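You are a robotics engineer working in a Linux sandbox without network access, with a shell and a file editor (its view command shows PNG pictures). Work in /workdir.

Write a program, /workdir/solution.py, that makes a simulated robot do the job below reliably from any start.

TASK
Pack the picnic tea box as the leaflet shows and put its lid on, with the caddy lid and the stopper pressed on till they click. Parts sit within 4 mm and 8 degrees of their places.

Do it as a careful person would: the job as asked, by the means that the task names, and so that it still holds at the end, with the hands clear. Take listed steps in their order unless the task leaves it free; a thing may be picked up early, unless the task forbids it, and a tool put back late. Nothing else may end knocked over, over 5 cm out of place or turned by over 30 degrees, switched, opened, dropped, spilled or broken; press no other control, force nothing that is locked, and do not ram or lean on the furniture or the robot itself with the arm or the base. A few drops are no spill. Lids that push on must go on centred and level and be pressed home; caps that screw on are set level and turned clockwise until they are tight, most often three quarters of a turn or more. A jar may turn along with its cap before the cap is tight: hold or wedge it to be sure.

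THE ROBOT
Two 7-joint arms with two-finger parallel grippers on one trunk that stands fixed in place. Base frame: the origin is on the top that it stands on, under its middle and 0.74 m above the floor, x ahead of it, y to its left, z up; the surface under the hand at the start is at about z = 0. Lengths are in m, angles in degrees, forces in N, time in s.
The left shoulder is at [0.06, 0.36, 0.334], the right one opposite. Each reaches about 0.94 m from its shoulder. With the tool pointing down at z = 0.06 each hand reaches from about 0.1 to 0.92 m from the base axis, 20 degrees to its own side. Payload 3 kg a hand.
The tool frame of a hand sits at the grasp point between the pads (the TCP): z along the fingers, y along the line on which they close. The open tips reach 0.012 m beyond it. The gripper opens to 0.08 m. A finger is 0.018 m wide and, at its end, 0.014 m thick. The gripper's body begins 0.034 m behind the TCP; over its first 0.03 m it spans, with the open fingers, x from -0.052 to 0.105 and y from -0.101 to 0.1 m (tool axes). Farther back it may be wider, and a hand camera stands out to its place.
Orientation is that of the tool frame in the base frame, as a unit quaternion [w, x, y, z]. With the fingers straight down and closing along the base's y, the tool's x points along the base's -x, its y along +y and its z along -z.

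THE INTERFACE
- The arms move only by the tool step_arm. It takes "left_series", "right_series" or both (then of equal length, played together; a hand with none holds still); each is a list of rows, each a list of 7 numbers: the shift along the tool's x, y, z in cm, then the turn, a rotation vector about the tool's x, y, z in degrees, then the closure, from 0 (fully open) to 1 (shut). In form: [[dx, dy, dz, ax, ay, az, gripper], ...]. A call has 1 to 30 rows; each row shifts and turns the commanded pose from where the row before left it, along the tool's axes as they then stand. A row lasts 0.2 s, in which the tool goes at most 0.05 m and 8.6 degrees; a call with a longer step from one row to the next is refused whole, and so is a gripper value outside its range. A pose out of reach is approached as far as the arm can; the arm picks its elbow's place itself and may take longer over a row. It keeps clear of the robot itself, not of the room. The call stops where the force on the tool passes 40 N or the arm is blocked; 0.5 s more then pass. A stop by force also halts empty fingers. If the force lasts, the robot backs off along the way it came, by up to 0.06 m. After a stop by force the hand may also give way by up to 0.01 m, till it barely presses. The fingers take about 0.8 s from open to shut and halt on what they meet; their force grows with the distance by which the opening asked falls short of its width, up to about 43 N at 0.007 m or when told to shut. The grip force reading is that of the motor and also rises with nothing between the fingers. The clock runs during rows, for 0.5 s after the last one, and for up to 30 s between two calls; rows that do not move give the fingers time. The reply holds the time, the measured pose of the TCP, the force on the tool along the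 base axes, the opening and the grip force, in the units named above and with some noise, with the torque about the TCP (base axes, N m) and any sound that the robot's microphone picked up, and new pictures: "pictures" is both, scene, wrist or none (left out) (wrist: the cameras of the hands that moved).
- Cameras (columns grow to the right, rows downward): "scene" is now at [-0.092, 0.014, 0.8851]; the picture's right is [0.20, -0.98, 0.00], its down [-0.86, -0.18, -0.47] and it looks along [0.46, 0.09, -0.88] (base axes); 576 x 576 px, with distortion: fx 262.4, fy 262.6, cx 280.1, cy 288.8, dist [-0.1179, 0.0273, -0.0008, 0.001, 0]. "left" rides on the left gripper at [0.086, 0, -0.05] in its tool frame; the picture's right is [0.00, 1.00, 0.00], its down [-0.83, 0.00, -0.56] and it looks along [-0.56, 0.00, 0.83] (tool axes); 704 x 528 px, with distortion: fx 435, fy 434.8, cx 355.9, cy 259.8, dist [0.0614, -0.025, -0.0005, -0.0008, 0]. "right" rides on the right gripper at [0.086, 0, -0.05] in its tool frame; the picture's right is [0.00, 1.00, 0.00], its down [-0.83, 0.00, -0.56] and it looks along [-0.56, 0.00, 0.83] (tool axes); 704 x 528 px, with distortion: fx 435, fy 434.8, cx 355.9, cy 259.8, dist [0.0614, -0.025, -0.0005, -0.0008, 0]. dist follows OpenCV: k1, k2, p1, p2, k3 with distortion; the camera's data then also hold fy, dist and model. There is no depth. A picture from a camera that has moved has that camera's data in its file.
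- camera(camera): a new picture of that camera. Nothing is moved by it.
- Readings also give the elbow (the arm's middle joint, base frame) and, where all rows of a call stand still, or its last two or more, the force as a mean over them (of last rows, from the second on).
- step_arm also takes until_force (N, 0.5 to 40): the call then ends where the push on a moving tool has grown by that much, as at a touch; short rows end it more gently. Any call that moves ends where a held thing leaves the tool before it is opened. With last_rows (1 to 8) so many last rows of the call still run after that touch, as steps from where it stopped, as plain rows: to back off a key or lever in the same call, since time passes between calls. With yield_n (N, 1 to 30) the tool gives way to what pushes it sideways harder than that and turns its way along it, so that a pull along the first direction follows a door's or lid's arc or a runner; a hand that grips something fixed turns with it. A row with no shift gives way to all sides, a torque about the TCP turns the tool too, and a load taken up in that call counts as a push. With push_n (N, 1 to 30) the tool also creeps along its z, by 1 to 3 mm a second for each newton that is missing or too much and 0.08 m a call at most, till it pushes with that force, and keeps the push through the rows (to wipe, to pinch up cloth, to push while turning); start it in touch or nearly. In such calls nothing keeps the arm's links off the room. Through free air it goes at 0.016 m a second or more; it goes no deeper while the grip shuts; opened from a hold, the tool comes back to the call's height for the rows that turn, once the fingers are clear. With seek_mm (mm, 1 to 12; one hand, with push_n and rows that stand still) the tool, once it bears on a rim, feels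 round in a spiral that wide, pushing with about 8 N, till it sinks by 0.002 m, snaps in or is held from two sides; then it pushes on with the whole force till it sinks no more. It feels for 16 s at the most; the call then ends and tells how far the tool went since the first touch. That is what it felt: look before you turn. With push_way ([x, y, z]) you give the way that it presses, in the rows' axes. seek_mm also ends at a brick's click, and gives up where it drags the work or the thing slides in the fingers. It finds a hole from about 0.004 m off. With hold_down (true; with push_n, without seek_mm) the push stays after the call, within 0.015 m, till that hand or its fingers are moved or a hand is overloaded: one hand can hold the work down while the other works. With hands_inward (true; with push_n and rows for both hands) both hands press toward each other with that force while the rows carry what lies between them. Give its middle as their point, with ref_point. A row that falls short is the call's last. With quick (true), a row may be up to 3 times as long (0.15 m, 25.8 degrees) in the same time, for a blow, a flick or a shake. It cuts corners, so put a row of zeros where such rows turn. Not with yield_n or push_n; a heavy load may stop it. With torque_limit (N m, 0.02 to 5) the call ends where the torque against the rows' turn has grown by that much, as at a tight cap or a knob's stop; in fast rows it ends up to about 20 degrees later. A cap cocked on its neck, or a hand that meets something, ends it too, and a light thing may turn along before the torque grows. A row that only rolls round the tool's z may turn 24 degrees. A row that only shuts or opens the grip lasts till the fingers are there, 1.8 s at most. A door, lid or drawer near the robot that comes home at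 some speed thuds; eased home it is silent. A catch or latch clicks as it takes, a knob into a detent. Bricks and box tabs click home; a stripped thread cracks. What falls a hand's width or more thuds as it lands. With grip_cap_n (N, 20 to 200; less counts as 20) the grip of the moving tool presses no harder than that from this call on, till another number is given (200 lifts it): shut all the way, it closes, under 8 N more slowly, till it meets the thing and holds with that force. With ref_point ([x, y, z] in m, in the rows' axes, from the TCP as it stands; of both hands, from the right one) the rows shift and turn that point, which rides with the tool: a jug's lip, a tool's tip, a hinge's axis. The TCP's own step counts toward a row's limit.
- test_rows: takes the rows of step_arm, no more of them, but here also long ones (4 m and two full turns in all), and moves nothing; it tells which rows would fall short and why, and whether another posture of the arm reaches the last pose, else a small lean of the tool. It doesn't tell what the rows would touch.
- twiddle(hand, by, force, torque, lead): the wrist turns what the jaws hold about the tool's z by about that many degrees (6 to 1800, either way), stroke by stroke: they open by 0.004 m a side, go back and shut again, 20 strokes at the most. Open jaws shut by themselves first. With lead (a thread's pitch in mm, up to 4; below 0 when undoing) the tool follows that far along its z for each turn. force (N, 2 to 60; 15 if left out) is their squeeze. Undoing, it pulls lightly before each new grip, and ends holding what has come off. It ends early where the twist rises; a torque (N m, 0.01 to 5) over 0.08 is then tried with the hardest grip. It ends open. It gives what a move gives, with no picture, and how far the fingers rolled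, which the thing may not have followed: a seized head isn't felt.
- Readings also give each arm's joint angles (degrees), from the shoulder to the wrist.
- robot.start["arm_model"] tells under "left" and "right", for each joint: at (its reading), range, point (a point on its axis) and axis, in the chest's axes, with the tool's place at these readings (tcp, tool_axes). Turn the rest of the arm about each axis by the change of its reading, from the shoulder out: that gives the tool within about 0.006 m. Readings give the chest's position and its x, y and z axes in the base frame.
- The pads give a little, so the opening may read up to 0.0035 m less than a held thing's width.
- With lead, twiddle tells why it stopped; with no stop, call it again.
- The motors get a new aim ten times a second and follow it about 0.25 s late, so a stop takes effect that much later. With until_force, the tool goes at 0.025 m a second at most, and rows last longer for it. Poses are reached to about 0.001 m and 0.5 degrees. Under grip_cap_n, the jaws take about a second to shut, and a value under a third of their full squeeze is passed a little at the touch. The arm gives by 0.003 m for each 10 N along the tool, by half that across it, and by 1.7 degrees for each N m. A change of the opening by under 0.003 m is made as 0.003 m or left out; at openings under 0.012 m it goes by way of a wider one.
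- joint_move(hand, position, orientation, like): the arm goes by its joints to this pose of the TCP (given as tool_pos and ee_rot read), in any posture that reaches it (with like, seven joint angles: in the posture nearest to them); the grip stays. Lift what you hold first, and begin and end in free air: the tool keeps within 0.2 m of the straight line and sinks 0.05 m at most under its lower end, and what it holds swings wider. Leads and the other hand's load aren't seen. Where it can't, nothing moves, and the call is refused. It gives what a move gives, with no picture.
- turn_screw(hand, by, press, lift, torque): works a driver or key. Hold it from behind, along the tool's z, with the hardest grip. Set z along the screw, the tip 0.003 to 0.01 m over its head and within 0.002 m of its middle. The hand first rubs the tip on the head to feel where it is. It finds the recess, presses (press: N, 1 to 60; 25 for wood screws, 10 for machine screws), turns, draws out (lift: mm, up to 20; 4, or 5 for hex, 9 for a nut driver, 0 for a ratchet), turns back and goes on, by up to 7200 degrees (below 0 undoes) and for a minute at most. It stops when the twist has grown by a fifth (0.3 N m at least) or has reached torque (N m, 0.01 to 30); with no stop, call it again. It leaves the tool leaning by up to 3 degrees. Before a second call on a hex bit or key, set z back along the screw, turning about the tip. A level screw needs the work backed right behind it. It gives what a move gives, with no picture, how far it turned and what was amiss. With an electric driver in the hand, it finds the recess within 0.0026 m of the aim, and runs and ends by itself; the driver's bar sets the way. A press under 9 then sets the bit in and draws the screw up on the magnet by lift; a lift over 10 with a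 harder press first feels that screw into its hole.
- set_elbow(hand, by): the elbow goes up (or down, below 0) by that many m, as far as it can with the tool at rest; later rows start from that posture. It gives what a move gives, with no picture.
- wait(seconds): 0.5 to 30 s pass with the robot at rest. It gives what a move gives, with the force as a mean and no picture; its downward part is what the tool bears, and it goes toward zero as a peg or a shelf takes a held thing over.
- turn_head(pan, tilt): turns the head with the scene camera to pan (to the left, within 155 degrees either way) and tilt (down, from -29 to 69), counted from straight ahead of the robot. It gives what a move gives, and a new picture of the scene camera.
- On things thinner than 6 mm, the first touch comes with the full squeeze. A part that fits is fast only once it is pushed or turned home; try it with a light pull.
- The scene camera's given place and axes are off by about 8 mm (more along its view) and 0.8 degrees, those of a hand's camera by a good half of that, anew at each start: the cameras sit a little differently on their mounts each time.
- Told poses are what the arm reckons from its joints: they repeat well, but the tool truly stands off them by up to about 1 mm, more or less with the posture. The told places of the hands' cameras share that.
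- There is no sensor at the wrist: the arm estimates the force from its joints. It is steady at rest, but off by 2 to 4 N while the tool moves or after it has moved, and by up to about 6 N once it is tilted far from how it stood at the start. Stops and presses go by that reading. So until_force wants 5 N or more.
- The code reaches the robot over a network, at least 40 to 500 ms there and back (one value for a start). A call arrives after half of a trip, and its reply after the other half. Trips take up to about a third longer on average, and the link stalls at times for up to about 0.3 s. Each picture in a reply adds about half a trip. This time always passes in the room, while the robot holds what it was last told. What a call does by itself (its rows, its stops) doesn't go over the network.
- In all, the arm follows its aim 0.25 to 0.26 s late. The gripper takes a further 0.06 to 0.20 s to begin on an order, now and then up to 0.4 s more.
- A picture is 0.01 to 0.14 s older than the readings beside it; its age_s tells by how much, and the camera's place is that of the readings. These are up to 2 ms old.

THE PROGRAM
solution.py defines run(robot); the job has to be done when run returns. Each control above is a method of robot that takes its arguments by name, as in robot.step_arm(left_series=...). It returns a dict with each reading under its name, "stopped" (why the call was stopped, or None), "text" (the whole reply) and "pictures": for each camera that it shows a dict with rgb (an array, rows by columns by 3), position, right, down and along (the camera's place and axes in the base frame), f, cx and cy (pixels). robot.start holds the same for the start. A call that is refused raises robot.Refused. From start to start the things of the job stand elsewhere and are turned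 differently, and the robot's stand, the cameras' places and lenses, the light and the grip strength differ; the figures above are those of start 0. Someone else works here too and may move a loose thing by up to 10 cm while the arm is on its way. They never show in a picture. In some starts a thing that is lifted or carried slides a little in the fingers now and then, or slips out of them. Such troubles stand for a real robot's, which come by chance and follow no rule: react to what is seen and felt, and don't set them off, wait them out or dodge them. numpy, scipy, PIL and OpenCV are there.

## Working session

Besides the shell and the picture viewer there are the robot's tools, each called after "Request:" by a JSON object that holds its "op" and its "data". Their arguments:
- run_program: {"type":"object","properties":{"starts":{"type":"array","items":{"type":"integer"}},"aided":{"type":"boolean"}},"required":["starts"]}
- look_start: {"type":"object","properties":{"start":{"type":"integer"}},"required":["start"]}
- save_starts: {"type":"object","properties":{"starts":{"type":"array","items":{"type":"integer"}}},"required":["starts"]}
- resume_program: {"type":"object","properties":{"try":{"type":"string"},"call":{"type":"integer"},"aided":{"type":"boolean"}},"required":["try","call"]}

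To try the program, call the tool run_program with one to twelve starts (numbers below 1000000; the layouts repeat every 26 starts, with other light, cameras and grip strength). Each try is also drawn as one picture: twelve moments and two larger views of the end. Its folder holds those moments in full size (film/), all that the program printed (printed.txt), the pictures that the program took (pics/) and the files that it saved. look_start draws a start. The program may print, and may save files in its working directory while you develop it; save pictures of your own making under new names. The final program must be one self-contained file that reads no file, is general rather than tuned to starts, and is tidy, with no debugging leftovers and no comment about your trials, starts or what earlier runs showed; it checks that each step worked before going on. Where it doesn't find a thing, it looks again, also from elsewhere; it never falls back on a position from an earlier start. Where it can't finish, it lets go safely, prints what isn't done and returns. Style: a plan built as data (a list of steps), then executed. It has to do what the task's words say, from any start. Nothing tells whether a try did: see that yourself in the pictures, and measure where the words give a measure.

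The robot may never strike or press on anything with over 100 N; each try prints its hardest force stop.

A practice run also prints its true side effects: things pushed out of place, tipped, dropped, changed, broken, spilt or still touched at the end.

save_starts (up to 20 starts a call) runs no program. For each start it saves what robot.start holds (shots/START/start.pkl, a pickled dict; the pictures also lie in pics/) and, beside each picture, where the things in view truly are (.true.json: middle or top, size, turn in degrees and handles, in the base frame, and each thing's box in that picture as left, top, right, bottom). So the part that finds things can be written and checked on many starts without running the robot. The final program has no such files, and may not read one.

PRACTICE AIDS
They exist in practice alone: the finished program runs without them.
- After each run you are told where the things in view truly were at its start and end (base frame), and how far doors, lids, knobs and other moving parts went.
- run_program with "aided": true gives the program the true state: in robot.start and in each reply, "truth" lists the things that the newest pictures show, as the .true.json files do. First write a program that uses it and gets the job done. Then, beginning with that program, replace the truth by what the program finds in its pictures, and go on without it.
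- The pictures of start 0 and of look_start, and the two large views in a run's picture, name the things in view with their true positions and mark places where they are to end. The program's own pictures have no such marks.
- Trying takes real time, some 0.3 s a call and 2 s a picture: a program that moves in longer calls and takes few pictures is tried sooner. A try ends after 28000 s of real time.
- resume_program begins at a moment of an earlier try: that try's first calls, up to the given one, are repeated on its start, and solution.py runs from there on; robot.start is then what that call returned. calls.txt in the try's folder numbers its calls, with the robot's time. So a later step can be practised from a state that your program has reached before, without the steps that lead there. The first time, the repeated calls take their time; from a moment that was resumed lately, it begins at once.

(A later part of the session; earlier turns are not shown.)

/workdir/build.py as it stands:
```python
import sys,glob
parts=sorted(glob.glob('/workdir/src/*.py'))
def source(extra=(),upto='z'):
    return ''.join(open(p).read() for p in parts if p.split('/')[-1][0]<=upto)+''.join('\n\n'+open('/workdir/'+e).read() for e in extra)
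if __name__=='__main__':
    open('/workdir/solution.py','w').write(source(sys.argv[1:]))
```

Request:
{"op": "run_program", "data": {"starts": [8,19,24,25,21,30,35,15,38,17,18,22], "aided": true}}

```text
start 8: the program ran to its end; ended at 694 s after 273 calls; force stops 0; side effects: none; picture: runs/020_start8/film.png
truly, at the start (base frame, m): picnic tea box middle [0.283, 0.209, 0.046], turned 101.0 degrees; picnic tea bowl middle [0.351, -0.054, 0.029], turned 108.0 degrees; red tea caddy middle [0.23, -0.303, 0.022], turned -132.0 degrees; brown whisk tube middle [0.489, 0.034, 0.029], turned -76.0 degrees; picnic whisk middle [0.251, 0.029, 0.037], turned 121.0 degrees; blue sweet flask middle [0.244, -0.127, 0.028], turned -167.0 degrees; inner tea tray middle [0.5, 0.5, 0.019], turned -60.0 degrees; tea scoop case middle [0.432, 0.277, 0.008], turned -82.0 degrees; tea box lid middle [0.255, 0.47, 0.017], turned -111.0 degrees; red caddy lid middle [0.475, -0.126, 0.009], turned -157.0 degrees; straw stopper middle [0.344, -0.327, 0.009], turned -59.0 degrees; tea box leaflet middle [0.654, 0.125, 0.133], turned -91.0 degrees
truly, at the end (base frame, m): picnic tea box middle [0.283, 0.209, 0.046], turned 101.0 degrees; picnic tea bowl middle [0.289, 0.172, 0.036], turned 73.0 degrees; red tea caddy middle [0.256, -0.331, 0.023], turned -136.0 degrees; brown whisk tube middle [0.489, 0.034, 0.029], turned -76.0 degrees; picnic whisk middle [0.251, 0.029, 0.037], turned 121.0 degrees; blue sweet flask middle [0.244, -0.127, 0.028], turned -167.0 degrees; inner tea tray middle [0.5, 0.5, 0.019], turned -60.0 degrees; tea scoop case middle [0.432, 0.277, 0.008], turned -82.0 degrees; tea box lid middle [0.255, 0.47, 0.017], turned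 -111.0 degrees; red caddy lid middle [0.323, 0.026, 0.009], turned -153.0 degrees; straw stopper middle [0.344, -0.327, 0.009], turned -59.0 degrees; tea box leaflet middle [0.654, 0.125, 0.133], turned -91.0 degrees
tumbled
the caddy slipped out of the fingers
the caddy is not where it was
the caddy is not where it was
the caddy is not where it was
caddy lid 90 0 undone ['caddy', 'caddy lid']

start 19: the program ran to its end; ended at 1256 s after 515 calls; force stops 0; side effects: cb caddy lid is still touched; picture: runs/020_start19/film.png
truly, at the start (base frame, m): picnic tea box middle [0.401, -0.104, 0.046], turned -1.0 degrees; picnic tea bowl middle [0.248, -0.413, 0.029], turned -133.0 degrees; red tea caddy middle [0.455, -0.243, 0.022], turned -57.0 degrees; brown whisk tube middle [0.345, -0.268, 0.029], turned 78.0 degrees; picnic whisk middle [0.418, -0.612, 0.037], turned 42.0 degrees; inner tea tray middle [0.52, 0.273, 0.019], turned -67.0 degrees; tea scoop case middle [0.486, -0.448, 0.008], turned -31.0 degrees; tea box lid middle [0.269, 0.197, 0.017], turned -173.0 degrees; red caddy lid middle [0.156, -0.129, 0.009], turned -105.0 degrees; straw stopper middle [0.481, -0.546, 0.009], turned 147.0 degrees; tea box leaflet middle [0.689, -0.15, 0.133], turned -90.0 degrees
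truly, at the end (base frame, m): picnic tea box middle [0.401, -0.103, 0.046], turned -1.0 degrees; picnic tea bowl middle [0.363, -0.101, 0.036], turned -178.0 degrees; red tea caddy middle [0.37, -0.098, 0.044], turned -19.0 degrees; brown whisk tube middle [0.345, -0.268, 0.029], turned 78.0 degrees; picnic whisk middle [0.418, -0.612, 0.037], turned 42.0 degrees; inner tea tray middle [0.52, 0.273, 0.019], turned -67.0 degrees; tea scoop case middle [0.486, -0.448, 0.008], turned -31.0 degrees; tea box lid middle [0.269, 0.197, 0.017], turned -173.0 degrees; red caddy lid middle [0.366, -0.1, 0.196], turned -152.0 degrees; straw stopper middle [0.481, -0.546, 0.009], turned 147.0 degrees; tea box leaflet middle [0.689, -0.15, 0.133], turned -90.0 degrees
the caddy lid is not where it was
tumbled
the caddy lid does not go into its place
the caddy lid does not go into its place
the caddy lid does not go into its place
the caddy lid does not go into its place
the caddy lid does not go into its place
the caddy lid does not go into its place
the caddy lid does not go into its place
caddy lid 105 0 undone ['caddy lid']

start 24: the program ran to its end; ended at 1257 s after 533 calls; force stops 0; side effects: cb caddy lid on the floor; picture: runs/020_start24/film.png
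truly, at the start (base frame, m): picnic tea box middle [0.387, 0.159, 0.046], turned 13.0 degrees; picnic tea bowl middle [0.166, 0.114, 0.029], turned 107.0 degrees; red tea caddy middle [0.267, -0.353, 0.022], turned 65.0 degrees; brown whisk tube middle [0.486, -0.129, 0.029], turned -135.0 degrees; picnic whisk middle [0.29, -0.241, 0.037], turned -34.0 degrees; blue sweet flask middle [0.152, -0.208, 0.028], turned 178.0 degrees; inner tea tray middle [0.554, 0.438, 0.019], turned 92.0 degrees; tea scoop case middle [0.508, -0.286, 0.008], turned -11.0 degrees; tea box lid middle [0.287, 0.449, 0.017], turned 88.0 degrees; red caddy lid middle [0.196, -0.06, 0.009], turned 144.0 degrees; straw stopper middle [0.386, -0.105, 0.009], turned 173.0 degrees; tea box leaflet middle [0.687, 0.031, 0.133], turned -90.0 degrees
truly, at the end (base frame, m): picnic tea box middle [0.387, 0.159, 0.046], turned 13.0 degrees; picnic tea bowl middle [0.349, 0.15, 0.036], turned -147.0 degrees; red tea caddy middle [0.349, 0.15, 0.044], turned 33.0 degrees; brown whisk tube middle [0.486, -0.129, 0.029], turned -135.0 degrees; picnic whisk middle [0.29, -0.241, 0.037], turned -34.0 degrees; blue sweet flask middle [0.152, -0.208, 0.028], turned 178.0 degrees; inner tea tray middle [0.554, 0.438, 0.019], turned 92.0 degrees; tea scoop case middle [0.508, -0.286, 0.008], turned -11.0 degrees; tea box lid middle [0.287, 0.449, 0.017], turned 88.0 degrees; straw stopper middle [0.386, -0.105, 0.009], turned 173.0 degrees
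tumbled
the caddy lid is nowhere to be seen
the caddy lid is nowhere to be seen
the caddy lid is nowhere to be seen
the caddy lid is nowhere to be seen
the caddy lid is nowhere to be seen
the caddy lid is nowhere to be seen
the caddy lid is nowhere to be seen
caddy lid 135 0.06 undone ['caddy lid']

start 25: the program ran to its end; ended at 363 s after 162 calls; force stops 0; side effects: none; picture: runs/020_start25/film.png
truly, at the start (base frame, m): picnic tea box middle [0.467, 0.013, 0.046], turned 79.0 degrees; picnic tea bowl middle [0.13, -0.157, 0.029], turned 170.0 degrees; red tea caddy middle [0.192, -0.005, 0.022], turned 106.0 degrees; brown whisk tube middle [0.291, 0.149, 0.029], turned 177.0 degrees; picnic whisk middle [0.268, 0.002, 0.037], turned -107.0 degrees; blue sweet flask middle [0.251, -0.344, 0.028], turned 79.0 degrees; inner tea tray middle [0.542, 0.357, 0.019], turned -81.0 degrees; tea scoop case middle [0.355, -0.145, 0.008], turned 13.0 degrees; tea box lid middle [0.224, 0.3, 0.017], turned 86.0 degrees; red caddy lid middle [0.293, -0.464, 0.009], turned 39.0 degrees; straw stopper middle [0.384, -0.3, 0.009], turned 13.0 degrees; tea box leaflet middle [0.667, -0.066, 0.133], turned -90.0 degrees
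truly, at the end (base frame, m): picnic tea box middle [0.467, 0.013, 0.046], turned 79.0 degrees; picnic tea bowl middle [0.459, -0.025, 0.036], turned 159.0 degrees; red tea caddy middle [0.459, -0.025, 0.044], turned 95.0 degrees; brown whisk tube middle [0.291, 0.149, 0.029], turned 177.0 degrees; picnic whisk middle [0.268, 0.002, 0.037], turned -107.0 degrees; blue sweet flask middle [0.251, -0.344, 0.028], turned 79.0 degrees; inner tea tray middle [0.542, 0.357, 0.019], turned -81.0 degrees; tea scoop case middle [0.355, -0.145, 0.008], turned 13.0 degrees; tea box lid middle [0.224, 0.3, 0.017], turned 86.0 degrees; red caddy lid middle [0.459, -0.025, 0.066], turned 135.0 degrees; straw stopper middle [0.384, -0.3, 0.009], turned 13.0 degrees; tea box leaflet middle [0.667, -0.066, 0.133], turned -90.0 degrees
tumbled
caddy lid 135 0.06 undone []

start 21: the program ran to its end; ended at 1121 s after 453 calls; force stops 0; side effects: cb caddy lid is still touched; picture: runs/020_start21/film.png
truly, at the start (base frame, m): picnic tea box middle [0.342, -0.189, 0.046], turned -86.0 degrees; picnic tea bowl middle [0.233, -0.436, 0.029], turned 118.0 degrees; brown whisk tube middle [0.157, -0.23, 0.029], turned 6.0 degrees; picnic whisk middle [0.503, -0.163, 0.037], turned -106.0 degrees; blue sweet flask middle [0.253, -0.557, 0.028], turned -14.0 degrees; inner tea tray middle [0.558, 0.129, 0.019], turned 82.0 degrees; tea scoop case middle [0.569, -0.552, 0.008], turned 168.0 degrees; tea box lid middle [0.183, 0.079, 0.017], turned -99.0 degrees; red caddy lid middle [0.379, -0.666, 0.009], turned 51.0 degrees; straw stopper middle [0.447, -0.542, 0.009], turned 49.0 degrees; tea box leaflet middle [0.65, -0.242, 0.133], turned -90.0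 degrees
truly, at the end (base frame, m): picnic tea box middle [0.343, -0.189, 0.046], turned -86.0 degrees; picnic tea bowl middle [0.342, -0.151, 0.036], turned 131.0 degrees; red tea caddy middle [0.35, -0.154, 0.044], turned 160.0 degrees; brown whisk tube middle [0.157, -0.23, 0.029], turned 6.0 degrees; blue sweet flask middle [0.253, -0.557, 0.028], turned -14.0 degrees; inner tea tray middle [0.558, 0.129, 0.019], turned 82.0 degrees; tea scoop case middle [0.569, -0.552, 0.008], turned 168.0 degrees; tea box lid middle [0.183, 0.079, 0.017], turned -99.0 degrees; red caddy lid middle [0.353, -0.154, 0.195], turned -156.0 degrees; straw stopper middle [0.447, -0.542, 0.009], turned 49.0 degrees; tea box leaflet middle [0.65, -0.242, 0.133], turned -90.0 degrees
tumbled
the bowl is not where it was
the caddy lid is not where it was
the caddy lid does not go into its place
the caddy lid does not go into its place
the caddy lid does not go into its place
the caddy lid does not go into its place
the caddy lid does not go into its place
caddy lid 40 0.13 undone ['caddy lid']

start 30: the program ran to its end; ended at 373 s after 161 calls; force stops 0; side effects: none; picture: runs/020_start30/film.png
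truly, at the start (base frame, m): picnic tea box middle [0.447, 0.101, 0.046], turned 65.0 degrees; picnic tea bowl middle [0.221, -0.055, 0.029], turned -19.0 degrees; red tea caddy middle [0.275, 0.118, 0.022], turned 117.0 degrees; brown whisk tube middle [0.092, -0.138, 0.029], turned -15.0 degrees; picnic whisk middle [0.269, -0.361, 0.037], turned 154.0 degrees; blue sweet flask middle [0.202, -0.249, 0.028], turned 174.0 degrees; inner tea tray middle [0.555, 0.438, 0.019], turned 81.0 degrees; tea scoop case middle [0.449, -0.166, 0.008], turned 93.0 degrees; tea box lid middle [0.256, 0.367, 0.017], turned -170.0 degrees; red caddy lid middle [0.309, -0.202, 0.009], turned 17.0 degrees; straw stopper middle [0.324, -0.058, 0.009], turned 4.0 degrees; tea box leaflet middle [0.689, 0.05, 0.133], turned -90.0 degrees
truly, at the end (base frame, m): picnic tea box middle [0.448, 0.099, 0.046], turned 64.0 degrees; picnic tea bowl middle [0.221, -0.055, 0.029], turned -19.0 degrees; red tea caddy middle [0.275, 0.118, 0.022], turned 117.0 degrees; brown whisk tube middle [0.445, 0.165, 0.036], turned -54.0 degrees; picnic whisk middle [0.444, 0.165, 0.048], turned -122.0 degrees; blue sweet flask middle [0.202, -0.249, 0.028], turned 174.0 degrees; inner tea tray middle [0.555, 0.438, 0.019], turned 81.0 degrees; tea scoop case middle [0.449, -0.166, 0.008], turned 93.0 degrees; tea box lid middle [0.256, 0.367, 0.017], turned -170.0 degrees; red caddy lid middle [0.309, -0.202, 0.009], turned 17.0 degrees; straw stopper middle [0.324, -0.058, 0.009], turned 4.0 degrees; tea box leaflet middle [0.689, 0.05, 0.133], turned -90.0 degrees
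tumbled
whisk 90 0.04 undone []

start 35: the program ran to its end; ended at 397 s after 169 calls; force stops 0; side effects: none; picture: runs/020_start35/film.png
truly, at the start (base frame, m): picnic tea box middle [0.375, -0.066, 0.046], turned 175.0 degrees; picnic tea bowl middle [0.276, -0.239, 0.029], turned 16.0 degrees; red tea caddy middle [0.462, -0.195, 0.022], turned -67.0 degrees; brown whisk tube middle [0.532, -0.09, 0.029], turned 173.0 degrees; picnic whisk middle [0.288, -0.466, 0.037], turned -3.0 degrees; blue sweet flask middle [0.432, -0.454, 0.028], turned 6.0 degrees; inner tea tray middle [0.514, 0.217, 0.019], turned 50.0 degrees; tea scoop case middle [0.536, -0.367, 0.008], turned 106.0 degrees; tea box lid middle [0.186, 0.179, 0.017], turned 159.0 degrees; red caddy lid middle [0.312, -0.355, 0.009], turned -73.0 degrees; straw stopper middle [0.407, -0.547, 0.009], turned -33.0 degrees; tea box leaflet middle [0.689, -0.15, 0.133], turned -90.0 degrees
truly, at the end (base frame, m): picnic tea box middle [0.375, -0.066, 0.046], turned 175.0 degrees; picnic tea bowl middle [0.276, -0.239, 0.029], turned 16.0 degrees; brown whisk tube middle [0.315, -0.093, 0.036], turned 94.0 degrees; picnic whisk middle [0.314, -0.092, 0.048], turned -127.0 degrees; blue sweet flask middle [0.432, -0.454, 0.028], turned 6.0 degrees; inner tea tray middle [0.514, 0.217, 0.019], turned 50.0 degrees; tea scoop case middle [0.536, -0.367, 0.008], turned 106.0 degrees; tea box lid middle [0.186, 0.179, 0.017], turned 159.0 degrees; red caddy lid middle [0.312, -0.355, 0.009], turned -73.0 degrees; straw stopper middle [0.407, -0.547, 0.009], turned -33.0 degrees; tea box leaflet middle [0.689, -0.15, 0.133], turned -90.0 degrees
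tumbled
whisk 70 0.04 undone []

start 15: the program ran to its end; ended at 398 s after 170 calls; force stops 0; side effects: none; picture: runs/020_start15/film.png
truly, at the start (base frame, m): picnic tea box middle [0.344, -0.123, 0.046], turned 80.0 degrees; picnic tea bowl middle [0.141, -0.083, 0.029], turned -68.0 degrees; red tea caddy middle [0.49, -0.354, 0.022], turned -126.0 degrees; brown whisk tube middle [0.28, -0.396, 0.029], turned 146.0 degrees; picnic whisk middle [0.287, -0.316, 0.037], turned -85.0 degrees; blue sweet flask middle [0.507, -0.196, 0.028], turned -34.0 degrees; inner tea tray middle [0.504, 0.184, 0.019], turned 156.0 degrees; tea scoop case middle [0.54, -0.489, 0.008], turned -163.0 degrees; tea box lid middle [0.238, 0.254, 0.017], turned 127.0 degrees; red caddy lid middle [0.406, -0.394, 0.009], turned 33.0 degrees; straw stopper middle [0.504, -0.278, 0.009], turned -2.0 degrees; tea box leaflet middle [0.661, -0.155, 0.133], turned -90.0 degrees
truly, at the end (base frame, m): picnic tea box middle [0.343, -0.124, 0.046], turned 81.0 degrees; picnic tea bowl middle [0.141, -0.083, 0.029], turned -68.0 degrees; brown whisk tube middle [0.321, -0.062, 0.036], turned -27.0 degrees; picnic whisk middle [0.319, -0.062, 0.048], turned -20.0 degrees; inner tea tray middle [0.504, 0.184, 0.019], turned 156.0 degrees; tea box lid middle [0.238, 0.254, 0.017], turned 127.0 degrees; red caddy lid middle [0.406, -0.394, 0.009], turned 33.0 degrees; tea box leaflet middle [0.661, -0.155, 0.133], turned -90.0 degrees
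tumbled
whisk 30 0.13 undone []

start 38: the program ran to its end; ended at 1061 s after 406 calls; force stops 0; side effects: none; picture: runs/020_start38/film.png
truly, at the start (base frame, m): picnic tea box middle [0.437, 0.128, 0.046], turned 179.0 degrees; picnic tea bowl middle [0.223, -0.079, 0.029], turned 121.0 degrees; red tea caddy middle [0.427, -0.153, 0.022], turned -138.0 degrees; brown whisk tube middle [0.546, -0.016, 0.029], turned 178.0 degrees; picnic whisk middle [0.347, -0.203, 0.037], turned -4.0 degrees; blue sweet flask middle [0.3, -0.329, 0.028], turned -104.0 degrees; inner tea tray middle [0.413, 0.332, 0.019], turned -170.0 degrees; tea scoop case middle [0.396, -0.006, 0.008], turned 160.0 degrees; tea box lid middle [0.155, 0.145, 0.017], turned -73.0 degrees; red caddy lid middle [0.376, -0.282, 0.009], turned 12.0 degrees; straw stopper middle [0.426, -0.428, 0.009], turned -38.0 degrees; tea box leaflet middle [0.689, -0.05, 0.133], turned -90.0 degrees
truly, at the end (base frame, m): picnic tea box middle [0.437, 0.128, 0.046], turned 179.0 degrees; picnic tea bowl middle [0.223, -0.079, 0.029], turned 121.0 degrees; red tea caddy middle [0.427, -0.153, 0.022], turned -138.0 degrees; brown whisk tube middle [0.558, -0.466, 0.02], turned -2.0 degrees; picnic whisk middle [0.347, -0.203, 0.037], turned -4.0 degrees; blue sweet flask middle [0.3, -0.329, 0.028], turned -104.0 degrees; inner tea tray middle [0.413, 0.332, 0.019], turned -170.0 degrees; tea scoop case middle [0.396, -0.006, 0.008], turned 160.0 degrees; tea box lid middle [0.155, 0.145, 0.017], turned -73.0 degrees; red caddy lid middle [0.376, -0.282, 0.009], turned 12.0 degrees; straw stopper middle [0.426, -0.428, 0.009], turned -38.0 degrees
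tumbled
the tube is nowhere to be seen
the tube is nowhere to be seen
the tube is nowhere to be seen
the tube is nowhere to be seen
the tube is nowhere to be seen
the tube is nowhere to be seen
the tube is nowhere to be seen
tube 90 0.03 undone ['tube']

start 17: the program ran to its end; ended at 282 s after 106 calls; force stops 0; side effects: none; picture: runs/020_start17/film.png
truly, at the start (base frame, m): picnic tea box middle [0.421, 0.184, 0.046], turned -78.0 degrees; picnic tea bowl middle [0.322, -0.096, 0.029], turned -97.0 degrees; red tea caddy middle [0.097, -0.197, 0.022], turned 40.0 degrees; brown whisk tube middle [0.424, -0.091, 0.029], turned 95.0 degrees; picnic whisk middle [0.33, -0.372, 0.037], turned 30.0 degrees; blue sweet flask middle [0.209, 0.015, 0.028], turned -124.0 degrees; inner tea tray middle [0.297, 0.447, 0.019], turned 151.0 degrees; tea scoop case middle [0.561, -0.278, 0.008], turned -134.0 degrees; tea box lid middle [0.213, 0.199, 0.017], turned 74.0 degrees; red caddy lid middle [0.209, -0.111, 0.009], turned 73.0 degrees; straw stopper middle [0.351, 0.018, 0.009], turned -47.0 degrees; tea box leaflet middle [0.649, 0.082, 0.133], turned -91.0 degrees
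truly, at the end (base frame, m): picnic tea box middle [0.421, 0.184, 0.046], turned -78.0 degrees; picnic tea bowl middle [0.322, -0.096, 0.029], turned -97.0 degrees; red tea caddy middle [0.097, -0.197, 0.022], turned 40.0 degrees; brown whisk tube middle [0.465, 0.134, 0.036], turned 18.0 degrees; picnic whisk middle [0.33, -0.372, 0.037], turned 30.0 degrees; blue sweet flask middle [0.209, 0.015, 0.028], turned -124.0 degrees; inner tea tray middle [0.297, 0.447, 0.019], turned 151.0 degrees; tea scoop case middle [0.561, -0.278, 0.008], turned -134.0 degrees; tea box lid middle [0.213, 0.199, 0.017], turned 74.0 degrees; red caddy lid middle [0.209, -0.111, 0.009], turned 73.0 degrees; straw stopper middle [0.351, 0.018, 0.009], turned -47.0 degrees; tea box leaflet middle [0.649, 0.082, 0.133], turned -91.0 degrees
tumbled
tube 140 0.05 undone []

start 18: the program ran to its end; ended at 340 s after 134 calls; force stops 0; side effects: none; picture: runs/020_start18/film.png
truly, at the start (base frame, m): picnic tea box middle [0.288, 0.093, 0.046], turned 7.0 degrees; picnic tea bowl middle [0.282, -0.063, 0.029], turned -83.0 degrees; red tea caddy middle [0.391, -0.224, 0.022], turned -168.0 degrees; brown whisk tube middle [0.082, -0.141, 0.029], turned -147.0 degrees; picnic whisk middle [0.234, -0.346, 0.037], turned 34.0 degrees; blue sweet flask middle [0.489, -0.26, 0.028], turned 170.0 degrees; inner tea tray middle [0.581, 0.332, 0.019], turned -2.0 degrees; tea scoop case middle [0.452, -0.109, 0.008], turned -145.0 degrees; tea box lid middle [0.303, 0.347, 0.017], turned 23.0 degrees; red caddy lid middle [0.098, 0.068, 0.009], turned 1.0 degrees; straw stopper middle [0.385, -0.361, 0.009], turned 1.0 degrees; tea box leaflet middle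 [0.663, 0.023, 0.133], turned -95.0 degrees
truly, at the end (base frame, m): picnic tea box middle [0.289, 0.092, 0.046], turned 7.0 degrees; picnic tea bowl middle [0.249, 0.086, 0.036], turned -175.0 degrees; brown whisk tube middle [0.082, -0.141, 0.029], turned -147.0 degrees; picnic whisk middle [0.234, -0.346, 0.037], turned 34.0 degrees; inner tea tray middle [0.581, 0.332, 0.019], turned -2.0 degrees; tea box lid middle [0.303, 0.347, 0.017], turned 23.0 degrees; red caddy lid middle [0.098, 0.068, 0.009], turned 1.0 degrees; straw stopper middle [0.385, -0.361, 0.009], turned 1.0 degrees; tea box leaflet middle [0.663, 0.023, 0.133], turned -95.0 degrees
the bowl is not where it was
tumbled
bowl 40 0.12 undone []

start 22: the program ran to its end; ended at 934 s after 415 calls; force stops 0; side effects: cb lid on the floor; picture: runs/020_start22/film.png
truly, at the start (base frame, m): picnic tea box middle [0.351, 0.194, 0.046], turned -120.0 degrees; picnic tea bowl middle [0.191, -0.067, 0.029], turned 15.0 degrees; red tea caddy middle [0.172, 0.177, 0.022], turned -166.0 degrees; brown whisk tube middle [0.417, 0.014, 0.029], turned -107.0 degrees; picnic whisk middle [0.572, -0.098, 0.037], turned 1.0 degrees; blue sweet flask middle [0.517, 0.224, 0.028], turned -18.0 degrees; inner tea tray middle [0.509, 0.567, 0.019], turned 92.0 degrees; tea scoop case middle [0.378, -0.308, 0.008], turned -170.0 degrees; tea box lid middle [0.259, 0.471, 0.017], turned 152.0 degrees; red caddy lid middle [0.176, -0.292, 0.009], turned -179.0 degrees; straw stopper middle [0.261, -0.252, 0.009], turned 174.0 degrees; tea box leaflet middle [0.68, 0.154, 0.133], turned -91.0 degrees
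truly, at the end (base frame, m): picnic tea box middle [0.351, 0.194, 0.046], turned -120.0 degrees; picnic tea bowl middle [0.191, -0.067, 0.029], turned 15.0 degrees; red tea caddy middle [0.172, 0.177, 0.022], turned -166.0 degrees; brown whisk tube middle [0.417, 0.014, 0.029], turned -107.0 degrees; picnic whisk middle [0.572, -0.098, 0.037], turned 1.0 degrees; blue sweet flask middle [0.517, 0.224, 0.028], turned -18.0 degrees; inner tea tray middle [0.351, 0.194, 0.105], turned 60.0 degrees; tea scoop case middle [0.378, -0.308, 0.008], turned -170.0 degrees; tea box lid middle [0.619, -0.616, -0.723], turned -144.0 degrees; red caddy lid middle [0.176, -0.292, 0.009], turned -179.0 degrees; straw stopper middle [0.261, -0.252, 0.009], turned 174.0 degrees
tumbled
the lid is nowhere to be seen
the lid is nowhere to be seen
the lid is nowhere to be seen
the lid is nowhere to be seen
the lid is nowhere to be seen
the lid is nowhere to be seen
the lid is nowhere to be seen
lid 35 0.13 undone ['lid']
```

```bash
cd /workdir; for s in 8 19 24 25 21 30 35 15 38 17; do echo "== $s: $(grep -h "TUMBLE\|LIES" runs/020_start$s/log.txt | sed -e "s/'name.*'centre'://" -e "s/'size.*'tilt'//" -e "s/'foot.*'n'//" | tr '\n' ' ')"; done; F='grep -v "^[0-9]* [0-9]*s [lr] [0-9]* \(uf[0-9]* \)\?p .*g [0-9]* $"'; ./lg 20_8 'slipped' '' | eval $F | grep -v "plan.*None" | cut -c1-130 | head -48; grep "accept tube" runs/020_start38/log.txt | sed -e 's/  */ /g' | head -8
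```

```text
== 8: TUMBLE caddy lid 90 0 LIES { [0.539, -0.316, 0.009], : 180, : 70} LIES { [0.539, -0.316, 0.009], : 180, : 73} 
== 19: TUMBLE caddy lid 105 0.02 LIES { [0.268, -0.63, 0.009], : 180, : 102} LIES { [0.268, -0.63, 0.009], : 180, : 105} 
== 24: TUMBLE caddy lid 135 0.12 LIES { [0.765, -0.605, -0.731], : 180, : 68} LIES { [0.765, -0.605, -0.731], : 180, : 71} 
== 25: TUMBLE caddy lid 135 0.12 LIES { [0.569, -0.513, 0.009], : 0, : 75} LIES { [0.569, -0.513, 0.009], : 0, : 78} 
== 21: TUMBLE caddy lid 40 0.13 LIES { [0.316, -0.41, 0.009], : 180, : 67} LIES { [0.316, -0.41, 0.009], : 180, : 70} 
== 30: TUMBLE whisk 90 0.04 LIES { [0.529, -0.312, 0.013], : 97, : 77} LIES { [0.529, -0.312, 0.013], : 97, : 80} 
== 35: TUMBLE whisk 70 0.04 LIES { [0.552, -0.628, 0.013], : 97, : 73} LIES { [0.552, -0.628, 0.013], : 97, : 76} 
== 15: TUMBLE whisk 30 0.13 LIES { [0.535, 0.4, 0.013], : 97, : 74} LIES { [0.535, 0.4, 0.013], : 97, : 77} 
== 38: TUMBLE tube 90 0.03 LIES { [0.558, -0.466, 0.02], : 90, : 67} LIES { [0.558, -0.466, 0.02], : 90, : 70} 
== 17: TUMBLE tube 140 0.05 LIES { [0.438, -0.384, 0.029], : 0, : 73} LIES { [0.438, -0.384, 0.029], : 0, : 76} 
!!! SETBACK Lost('the caddy slipped out of the fingers')
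127 pic accept caddy 1.63 err [279.2 17.5 -1. ] tilt 180.0/90
130 pic accept caddy 1.62 err [283.4 14.6 -1. ] tilt 180.0/90
=== STEP caddy 130 326s
 plan caddy left lean 30 to 60 score 8.7 (22, 0.0) 3s
139 pic141 368s l 1 p [540.1 -316.3 199.7] F [-0.1 -1.5 3.9] w 59.6 g 0 
 caddy True 0.72/69 mv [0.1 1.2] err [283.5 15.8 -1. ] tilt 180.0/90
144 pic still caddy False 0.06/89
148 pic150 384s l 1 p [540.2 -316.6 199.5] F [0.3 -4.1 3.7] w 59.6 g 0 
 caddy True 0.71/68 mv [-0.1 -0. ] err [283.4 15.8 -1. ] tilt 180.0/90
162 412s l 14 uf6 p [351.6 -53.1 22.1] F [-2.4 -0.4 4.1] w 45.2 g 32 STOP r13: touch 
 LOWER caddy [0.5 0.1 -0.3]
 release caddy z 22.7 in box [-288.5 -25.8 22.7]
=== STEP caddy 165 417s
 plan caddy left lean 30 to 60 score 8.0 (22, 0.0) 3s
169 pic171 432s l 1 p [350.4 -50.2 199.8] F [1.2 -2. 4.7] w 60.2 g 0 
 caddy False 0.00/138 mv [0. 0.] err [94. 281. 0.2] tilt 90.0/90
!!! SETBACK Lost('the caddy is not where it was')
179 pic accept caddy 1.76 err [67.7 323. -1. ] tilt 180.0/90
182 pic accept caddy 1.65 err [66.8 324. -1. ] tilt 180.0/90
=== STEP caddy 182 461s
 plan caddy right lean 30 to 60 score 8.5 (22, 0.0) 3s
185 pic187 485s r 1 p [322.5 -7. 199.8] F [0.6 -0.1 2.4] w 59.6 g 0 
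 caddy True 0.59/80 mv [0.5 1.2] err [67.3 325.3 -1. ] tilt 180.0/90
190 pic still caddy False 0.16/87
194 pic196 497s r 1 p [322.8 -6.7 199.5] F [-1.5 0.2 1.8] w 59.6 g 0 
 caddy True 0.47/79 mv [8.8 0.5] err [76.1 325.8 -1. ] tilt 180.0/90
206 525s r 14 uf6 p [532. -262.7 32.2] F [-0.3 0.2 1.6] w 44.4 g 32 STOP r7: touch 
 LOWER caddy [-8.5 -0.5 0.2]
 release caddy z 31.7 in box [-527.7 -164.1 31.7]
=== STEP caddy 209 530s
 plan caddy left lean 30 to 60 score 8.6 (22, 0.0) 2s
218 pic220 560s l 1 p [530.8 -259.5 199.4] F [-0.6 -3.6 2.7] w 60.2 g 0 
 caddy False 0.00/138 mv [0. 0.] err [274. 71. 0.2] tilt 90.0/90
!!! SETBACK Lost('the caddy is not where it was')
230 pic accept caddy 1.75 err [249.6 115.6 -1. ] tilt 180.0/90
233 pic accept caddy 1.66 err [249.9 116.6 -1. ] tilt 180.0/90
=== STEP caddy 233 594s
 plan caddy left lean 30 to 60 score 8.6 (22, 0.0) 4s
242 pic244 635s l 1 p [506. -213.8 200.4] F [0.8 -2.4 2.7] w 60.2 g 0 
 caddy True 0.43/82 mv [0.8 -3.8] err [250.7 112.9 -1. ] tilt 180.0/90
247 pic still caddy False 0.09/90
251 pic253 648s l 1 p [506.6 -214.2 200.2] F [0.1 -0.9 2. ] w 60.2 g 0 
 caddy True 0.46/80 mv [0.4 -0. ] err [251.1 112.9 -1. ] tilt 180.0/90
265 677s l 14 uf6 p [351.9 -22.3 22.4] F [0.2 -1.2 3.5] w 45.2 g 32 STOP r13: touch 
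 LOWER caddy [0.5 -0.4 0.6]
 release caddy z 22.7 in box [-258.1 -31.6 22.7]
=== STEP caddy 268 682s
 accept tube 1.05 err [-0.9 0.6 0.2] tilt 0.0/0
 accept tube 1.31 err [15.8 17.5 0.2] tilt 90.0/90
 accept tube 0.58 err [14.6 16.1 0.2] tilt 90.0/90
 accept tube 0.83 err [-199.6 564.2 9.2] tilt 0.0/90
 accept tube 0.90 err [18. 20.2 0.2] tilt 90.0/90
 accept tube 1.34 err [16.6 12.4 0.2] tilt 90.0/90
 accept tube 0.69 err [19.1 20.5 0.2] tilt 90.0/90
 accept tube 0.81 err [-199.7 563.6 9.2] tilt 0.0/90
```

```bash
cd /workdir && ls && ls src bak bak/v19 && diff -r bak/v19 src; wc -l src/*.py
```

```text
bak
build.py
chk.py
ctx
d7
data.py
dev_exp.py
dev_log.py
dev_probe.py
dev_truth.py
e1.py
ed.py
ex6.py
fake.py
kin0.py
lay.py
lg
lib0.py
meas.py
meas2.py
meas4.py
mont.py
old
pics
runs
rv.py
shots
simall
solution.py
src
start0
t1.py
t2.py
t3.py
t4.py
t_cal.py
t_cal2.py
t_cal3.py
t_find.py
t_fing.py
t_fing2.py
t_hold.py
t_looks.py
t_looks2.py
t_map.py
t_pal.py
t_plan.py
t_prof.py
t_prof2.py
t_see.py
t_sim.py
t_tmp.py
t_tmp2.py
t_tmp3.py
t_why.py
tmp
vis.py
bak:
src0
v12
v13
v15
v16
v19

bak/v19:
a_head.py
b_shapes.py
c_chain.py
e_vision.py
e_zfind.py
f_arm.py
g_bench.py
h_grasp.py
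i_skills.py
j_plan.py

src:
a_head.py
b_shapes.py
c_chain.py
e_vision.py
e_zfind.py
f_arm.py
g_bench.py
h_grasp.py
i_skills.py
j_plan.py
diff -r bak/v19/b_shapes.py src/b_shapes.py
61c61
<     Gaps to it count from `berth` outside it.
---
>     Let go at one of `flops`, it settles upright. Gaps to it count from `berth` outside it.
65,66c65,67
<     def __init__(self, name, *lofts, spins=(0,), tilts=(0,), pose=None):
<         self.name, self.lofts, self.spins, self.tilts = name, lofts, turn("z", np.array(spins, float)), tilts
---
>     def __init__(self, name, *lofts, spins=(0,), tilts=(0,), flops=(), pose=None):
>         self.name, self.lofts, self.tilts, self.flops = name, lofts, tilts, flops
>         self.spins = turn("z", np.array(spins, float))
174c175,176
<         Thing("caddy lid", Loft([(0, 0, "red"), (23, 0), (23, 10), (21.1, 17), (0, 18.7)]), spins=ROUND),
---
>         Thing("caddy lid", Loft([(0, 15, "red"), (20.5, 14), (20.5, 0), (23, 0), (23, 10), (21.1, 17), (0, 18.7)]),
>               spins=ROUND, tilts=(0, 90, 180), flops=(40,)),
diff -r bak/v19/h_grasp.py src/h_grasp.py
23c23
<     "caddy lid": [Grasp(46, 57, 3)],
---
>     "caddy lid": [Grasp(46, 57, 3), Grasp(46, 60, -7, along=6, upright=False)],
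diff -r bak/v19/i_skills.py src/i_skills.py
255c255
<         for tilt in part.tilts[:1] if part.upright else part.tilts[:2]:
---
>         for tilt in part.tilts[:1] if part.upright else sorted(part.tilts[:2] + part.flops):
259c259,260
<                 return self.set_down(move.approach.arm, places)
---
>                 self.set_down(move.approach.arm, places)
>                 return part.move(part.pose, known=tilt in part.tilts)
   95 src/a_head.py
  193 src/b_shapes.py
  121 src/c_chain.py
  176 src/e_vision.py
  103 src/e_zfind.py
  292 src/f_arm.py
  128 src/g_bench.py
  159 src/h_grasp.py
  325 src/i_skills.py
   27 src/j_plan.py
 1619 total
```

```bash
cd /workdir && mkdir -p bak/v20exp && cp src/*.py bak/v20exp/ && cp bak/v19/*.py src/ && python build.py && cat src/a_head.py src/b_shapes.py
```

```text
"""Packs the picnic tea box in the order of its leaflet and puts the lid on.

The parts are found with the hand cameras, by fitting solid models of them to the pictures.
Hand, grasp and arm posture are chosen for each part from what is in reach and clear.
Poses are 4 x 4 matrices in the base frame; lengths are in m and angles in degrees, except
for joint angles (radians) and the tables that are marked as being in mm.
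"""
import re
from collections import Counter
from contextlib import contextmanager, suppress
from copy import copy
from dataclasses import dataclass
from heapq import heappop, heappush
from itertools import accumulate, product
from operator import attrgetter, itemgetter

import cv2
import numpy as np
from scipy.ndimage import gaussian_filter1d
from scipy.optimize import least_squares
from scipy.spatial.transform import Rotation

MM = 1e-3


class Setback(Exception):
    """Something did not work out; the step may be tried again."""


class Lost(Setback):
    """A thing is not where it was thought to be."""

    def __init__(self, thing, message):
        super().__init__(message)
        self.thing = thing


# ---------------------------------------------------------------- poses

def shift(x=0.0, y=0.0, z=0.0):
    """A translation; arrays give a stack of them."""
    offset = np.stack(np.broadcast_arrays(x, y, z), -1)
    pose = np.tile(np.eye(4), offset.shape[:-1] + (1, 1))
    pose[..., :3, 3] = offset
    return pose


def turn(axis, degrees):
    """A rotation about 'x', 'y' or 'z'; an array of angles gives a stack of them."""
    angle = np.radians(degrees)
    i, j = {"x": (1, 2), "y": (2, 0), "z": (0, 1)}[axis]
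    pose = np.tile(np.eye(4), np.shape(angle) + (1, 1))
    pose[..., i, i] = pose[..., j, j] = np.cos(angle)
    pose[..., j, i] = np.sin(angle)
    pose[..., i, j] = -np.sin(angle)
    return pose


def twist(offsets):
    """The small motion given by a translation and a rotation vector (radians)."""
    pose = shift(*offsets[:3])
    pose[:3, :3] = cv2.Rodrigues(np.asarray(offsets[3:6], float))[0]
    return pose


def rotation_vector(pose):
    return Rotation.from_matrix(pose[..., :3, :3]).as_rotvec()


def carry(pose, points):
    """Points of a pose's own frame, in the frame that the pose is given in."""
    return np.asarray(points) @ pose[..., :3, :3].swapaxes(-1, -2) + pose[..., None, :3, 3]


def unit(vectors):
    return vectors / np.maximum(np.linalg.norm(vectors, axis=-1, keepdims=True), 1e-12)


def angle_between(a, b):
    return np.degrees(np.arccos(np.clip((unit(a) * unit(b)).sum(-1), -1, 1)))


def heading(vector):
    return np.degrees(np.arctan2(vector[..., 1], vector[..., 0]))


def about(point, motion):
    """A motion made about the given point instead of the origin."""
    return shift(*point) @ motion @ shift(*-np.asarray(point))


inverse = np.linalg.inv
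UP = np.array([0.0, 0.0, 1.0])
FINGERS_DOWN = turn("y", 180)



# ---------------------------------------------------------------- the things and their shapes

# What each material looks like from above, beside a table of the first colour.
COLOURS = {"table": (85, 59, 41), "wood": (195, 162, 122), "bamboo": (190, 155, 95), "tines": (112, 85, 48),
           "glaze": (145, 125, 98), "clay": (48, 30, 20), "brown": (62, 24, 11), "dark": (8, 6, 5),
           "handle": (64, 36, 25), "purple": (30, 15, 28), "recess": (70, 48, 30), "red": (122, 19, 15),
           "green": (92, 125, 52), "blue": (72, 90, 115), "white": (245, 235, 232),
           "pad": (42, 40, 42), "plate": (235, 235, 235), "shank": (200, 200, 200)}
MATERIALS = list(COLOURS)
OF_THE_HAND = MATERIALS.index("pad")


class Loft:
    """A body with a round or many-sided section, stretched along its x by twice `stretch` (mm).

    Its profile has rows (radius, height, material from here on), in mm, and runs from the middle
    of the underside up the outside to the middle of the top or of the hollow.
    """

    def __init__(self, profile, sides=36, stretch=0.0, at=np.eye(4)):
        self.profile = np.array([row[:2] for row in profile]) * MM
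        self.sides, self.stretch, self.at = sides, stretch * MM, at
        angles = (np.arange(sides) + 0.5) * 2 * np.pi / sides
        ways = np.stack([np.cos(angles), np.sin(angles), 0 * angles], 1) / np.cos(np.pi / sides)
        rings = carry(at, [r * ways + np.sign(ways) * [self.stretch, 0, 0] + z * UP for r, z in self.profile])
        after = np.roll(rings, -1, 1)
        self.quads = np.stack([rings[:-1], after[:-1], after[1:], rings[1:]], 2).reshape(-1, 4, 3)
        self.spacing = np.clip(np.linalg.norm(np.ptp(rings, axis=(0, 1))) / 20, 2 * MM, 5 * MM)
        bands = list(accumulate(profile[:-1], lambda last, row: row[2] if row[2:] else last, initial=""))
        self.materials = np.repeat([MATERIALS.index(name) for name in bands[1:]], sides)
        faces = np.arange(len(self.quads)).reshape(-1, sides)
        self.edges = [(self.quads[a, 2], self.quads[a, corner], a, b)
                      for corner, own, next_to in ((1, faces, np.roll(faces, -1, 1)), (3, faces[:-1], faces[1:]))
                      for a, b in zip(own.ravel(), next_to.ravel())]

    def gap(self, points):
        """The points' distances from the body, below zero inside it."""
        x, y, z = carry(inverse(self.at), points).T
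        radius = np.maximum(np.abs(x) - self.stretch, np.abs(y)) if self.sides == 4 else np.hypot(x, y)
        r, z = radius[:, None] - self.profile[:-1, 0], z[:, None] - self.profile[:-1, 1]
        dr, dz = np.diff(self.profile, axis=0).T
        share = np.clip((r * dr + z * dz) / (dr * dr + dz * dz), 0, 1)
        crossings = ((z > 0) != (z > dz)) & ((r * dz - z * dr) * dz < 0)
        return np.hypot(r - share * dr, z - share * dz).min(1) * np.where(crossings.sum(1) % 2, -1, 1)


def slab(length, width, foot, top, material, at=np.eye(4)):
    return Loft([(0, foot, material), (width / 2, foot), (width / 2, top), (0, top)], 4, (length - width) / 2, at)


def spot(x, y, z, radius, material):
    return Loft([(radius, z, material), (radius, z + 0.1), (0, z + 0.1)], at=shift(x * MM, y * MM))


class Thing:
    """A rigid thing with its lofts, its pose (the last one, while it is not known) and what rides on it.

    It looks the same when it is turned about its z by any of `spins`, and can rest at any of `tilts`.
    Gaps to it count from `berth` outside it.
    """
    FAR = 0.05

    def __init__(self, name, *lofts, spins=(0,), tilts=(0,), pose=None):
        self.name, self.lofts, self.spins, self.tilts = name, lofts, turn("z", np.array(spins, float)), tilts
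        self.pose, self.known, self.berth = pose, pose is not None, 0.0
        self.holder, self.riders = None, []
        self.quads = np.vstack([loft.quads for loft in lofts])
        self.materials = np.hstack([loft.materials for loft in lofts])
        self.normals = unit(np.cross(self.quads[:, 2] - self.quads[:, 0], self.quads[:, 3] - self.quads[:, 1]))
        firsts = accumulate((len(loft.quads) for loft in lofts), initial=0)
        marks = [(a + (b - a) * (k + 0.5) / count, unit(b - a), (first + face, first + neighbour))
                 for loft, first in zip(lofts, firsts) for a, b, face, neighbour in loft.edges
                 for count in [int(np.ceil(np.linalg.norm(b - a) / loft.spacing))] for k in range(count)]
        self.points, self.tangents, self.sides = map(np.array, zip(*marks))
        self.low, self.high = self.quads.min((0, 1)), self.quads.max((0, 1))
        self.middle, self.size = (self.low + self.high) / 2, np.linalg.norm(self.high - self.low)

    def __str__(self):
        return self.name

    @property
    def centre(self):
        return carry(self.pose, [self.middle])[0]

    @property
    def upright(self):
        return self.pose[2, 2] > 0.9

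    @property
    def spins_freely(self):
        return abs(self.pose[2, 2]) > 0.9 and len(self.spins) == len(ROUND)

    @property
    def upright_spins(self):
        """Those of its spins that turn it about the vertical."""
        return self.spins if self.upright or self.spins_freely else self.spins[:1]

    def heights(self, pose):
        """The heights of its lowest and highest points at a pose."""
        heights = carry(pose, self.points)[:, 2]
        return heights.min(), heights.max()

    def at(self, pose):
        """A stand-in for it at another pose."""
        twin = copy(self)
        twin.pose = pose
        return twin

    def move(self, pose, known=True):
        for rider in self.riders:
            rider.move(pose @ inverse(self.pose) @ rider.pose, known)
        self.pose, self.known = pose, known

    def ride(self, holder):
        """From now on it moves with a holder, or with none."""
        if self.holder:
            self.holder.riders.remove(self)
        if holder:
            holder.riders.append(self)
        self.holder = holder

    def rests(self, tilts):
        """Its poses on the table at the given tilts, in steps of yaw, with its middle over the origin."""
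        poses = [turn("z", yaw) @ turn("y", tilt) @ shift(*-self.middle) for tilt in tilts
                 for yaw in range(0, 360 if tilt % 180 else 360 // len(self.spins), 10 if self.size > 0.16 else 30)]
        return [shift(z=-self.heights(pose)[0]) @ pose for pose in poses]

    def balls(self, pose):
        """Balls that roughly cover it at a pose."""
        cells = np.unique(np.round(carry(pose, self.points) / 0.012), axis=0)
        return np.hstack([cells * 0.012, np.full((len(cells), 1), 0.006)])

    def gap(self, balls):
        """The least gap to a set of balls (or to each of a stack of sets), FAR at most."""
        points, radii = carry(inverse(self.pose), balls[..., :3]), balls[..., 3] + self.berth
        near = (np.abs(points - self.middle) - self.high + self.middle).max(-1) < radii + self.FAR
        gaps = np.full(radii.shape, self.FAR)
        gaps[near] = np.min([loft.gap(points[near]) for loft in self.lofts], axis=0) - radii[near]
        return gaps.min(-1)


def gap_to(things, balls):
    return np.min([thing.gap(balls) for thing in things], axis=0)


ROUND, BOTH_WAYS = range(0, 360, 15), (0, 180)
BOX_FLOOR = 7
BOWL_SEAT, TUBE_SEAT, FLASK_SEAT = (-40, 0), (58, 31), (58, -29)


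def catalogue():
    """All that stands on the table, each with its origin in the middle of its underside."""
    along_x = shift(0, 0, 7.5 * MM) @ turn("y", 90)
    plug = [(0, 0, "wood"), (62, 0), (62, 6), (70, 6)]
    things = [
        Thing("box", Loft([(0, 0, "wood"), (70, 0), (70, 92), (63, 92), (63, 14, "purple"), (0, 14)], 4, 32.5),
              spot(*BOWL_SEAT, 14, 24, "recess"), spot(*TUBE_SEAT, 14, 20, "recess"),
              spot(*FLASK_SEAT, 14, 21, "recess")),
        Thing("lid", Loft(plug + [(70, 14), (0, 14)], 4, 32.5), slab(79, 13, 14, 33.6, "handle"), spins=BOTH_WAYS),
        Thing("tray", Loft(plug + [(70, 38), (63, 38), (63, 10), (0, 10)], 4, 32.5),
              *[slab(13.6, 8, 10, 20, "purple", shift(x * MM, y * MM) @ turn("z", 90))
                for x, y in product((-60, 60), (-15, 15))], spins=BOTH_WAYS),
        Thing("bowl", Loft([(0, 0, "clay"), (24.5, 0), (24.5, 6), (36, 11), (44.5, 21), (49, 35), (50.6, 56.5),
                            (49, 58.5, "glaze"), (47.5, 57.5), (46.7, 55), (45.5, 38), (41, 24), (34, 17), (23, 16),
                            (0, 16)]), spins=ROUND),
        Thing("scoop case", Loft([(0, -80, "bamboo"), (7.6, -80), (7.6, -47, "purple"), (7.6, -43, "bamboo"),
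                                  (7.6, 43, "purple"), (7.6, 47, "bamboo"), (7.6, 80), (0, 80)], 8, at=along_x),
              spins=BOTH_WAYS),
        Thing("stand", slab(44, 44, 0, 18, "wood"), spot(0, 0, 18, 6.5, "dark"), spins=range(0, 360, 90)),
        Thing("caddy", Loft([(0, 0, "red"), (19, 0), (22, 5.5), (23.2, 31), (22, 33), (20, 33.8, "dark"), (20, 40.3),
                             (18, 44), (17.2, 41, "green"), (0, 41)]), spins=ROUND, tilts=(0, 90, 180)),
        Thing("caddy lid", Loft([(0, 0, "red"), (23, 0), (23, 10), (21.1, 17), (0, 18.7)]), spins=ROUND),
        Thing("flask", Loft([(0, 0, "blue"), (18.3, 0), (19.5, 8), (20.9, 29.5), (17.9, 38.8), (10.5, 43.5), (10.5, 56.3),
                             (7.3, 56.3), (6.3, 54.2, "dark"), (6, 40), (0, 40)]), spins=ROUND, tilts=(0, 90)),
        Thing("whisk", Loft([(0, 0, "tines"), (13, 0), (15, 7), (15, 18), (10.2, 35.6, "clay"), (10.2, 39),
                             (8.6, 39.5, "bamboo"), (8.6, 73), (7.8, 74.5), (0, 74.5)]), spins=ROUND, tilts=(0, 97)),
        Thing("tube", Loft([(0, 0, "brown"), (20.2, 0), (20.2, 58.4, "table"), (18.1, 58.4, "dark"), (18.1, 3), (0, 3)]),
              spins=ROUND, tilts=(0, 90, 180)),
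        Thing("stopper", Loft([(0, 0, "bamboo"), (4, 0), (5.7, 2), (5.7, 11), (8.5, 11), (8.5, 14.6, "red"),
                               (8.5, 16.4, "bamboo"), (8.5, 26), (6, 29), (0, 29)]), spins=ROUND, tilts=(90,)),
        Thing("leaflet", slab(420, 297, -4, 0, "white", turn("x", 64) @ shift(0, 0.1485)))]
    return {thing.name: thing for thing in things}


def fixtures():
    """The wall behind the table and the mast of the head."""
    return [Thing("wall", slab(2400, 100, 0, 1200, "table"), pose=shift(0.79) @ turn("z", 90)),
            Thing("mast", slab(150, 80, 0, 160, "pad"), pose=shift(-0.06)),
            Thing("pole", slab(100, 100, 0, 1000, "pad"), pose=shift(-0.09))]
```

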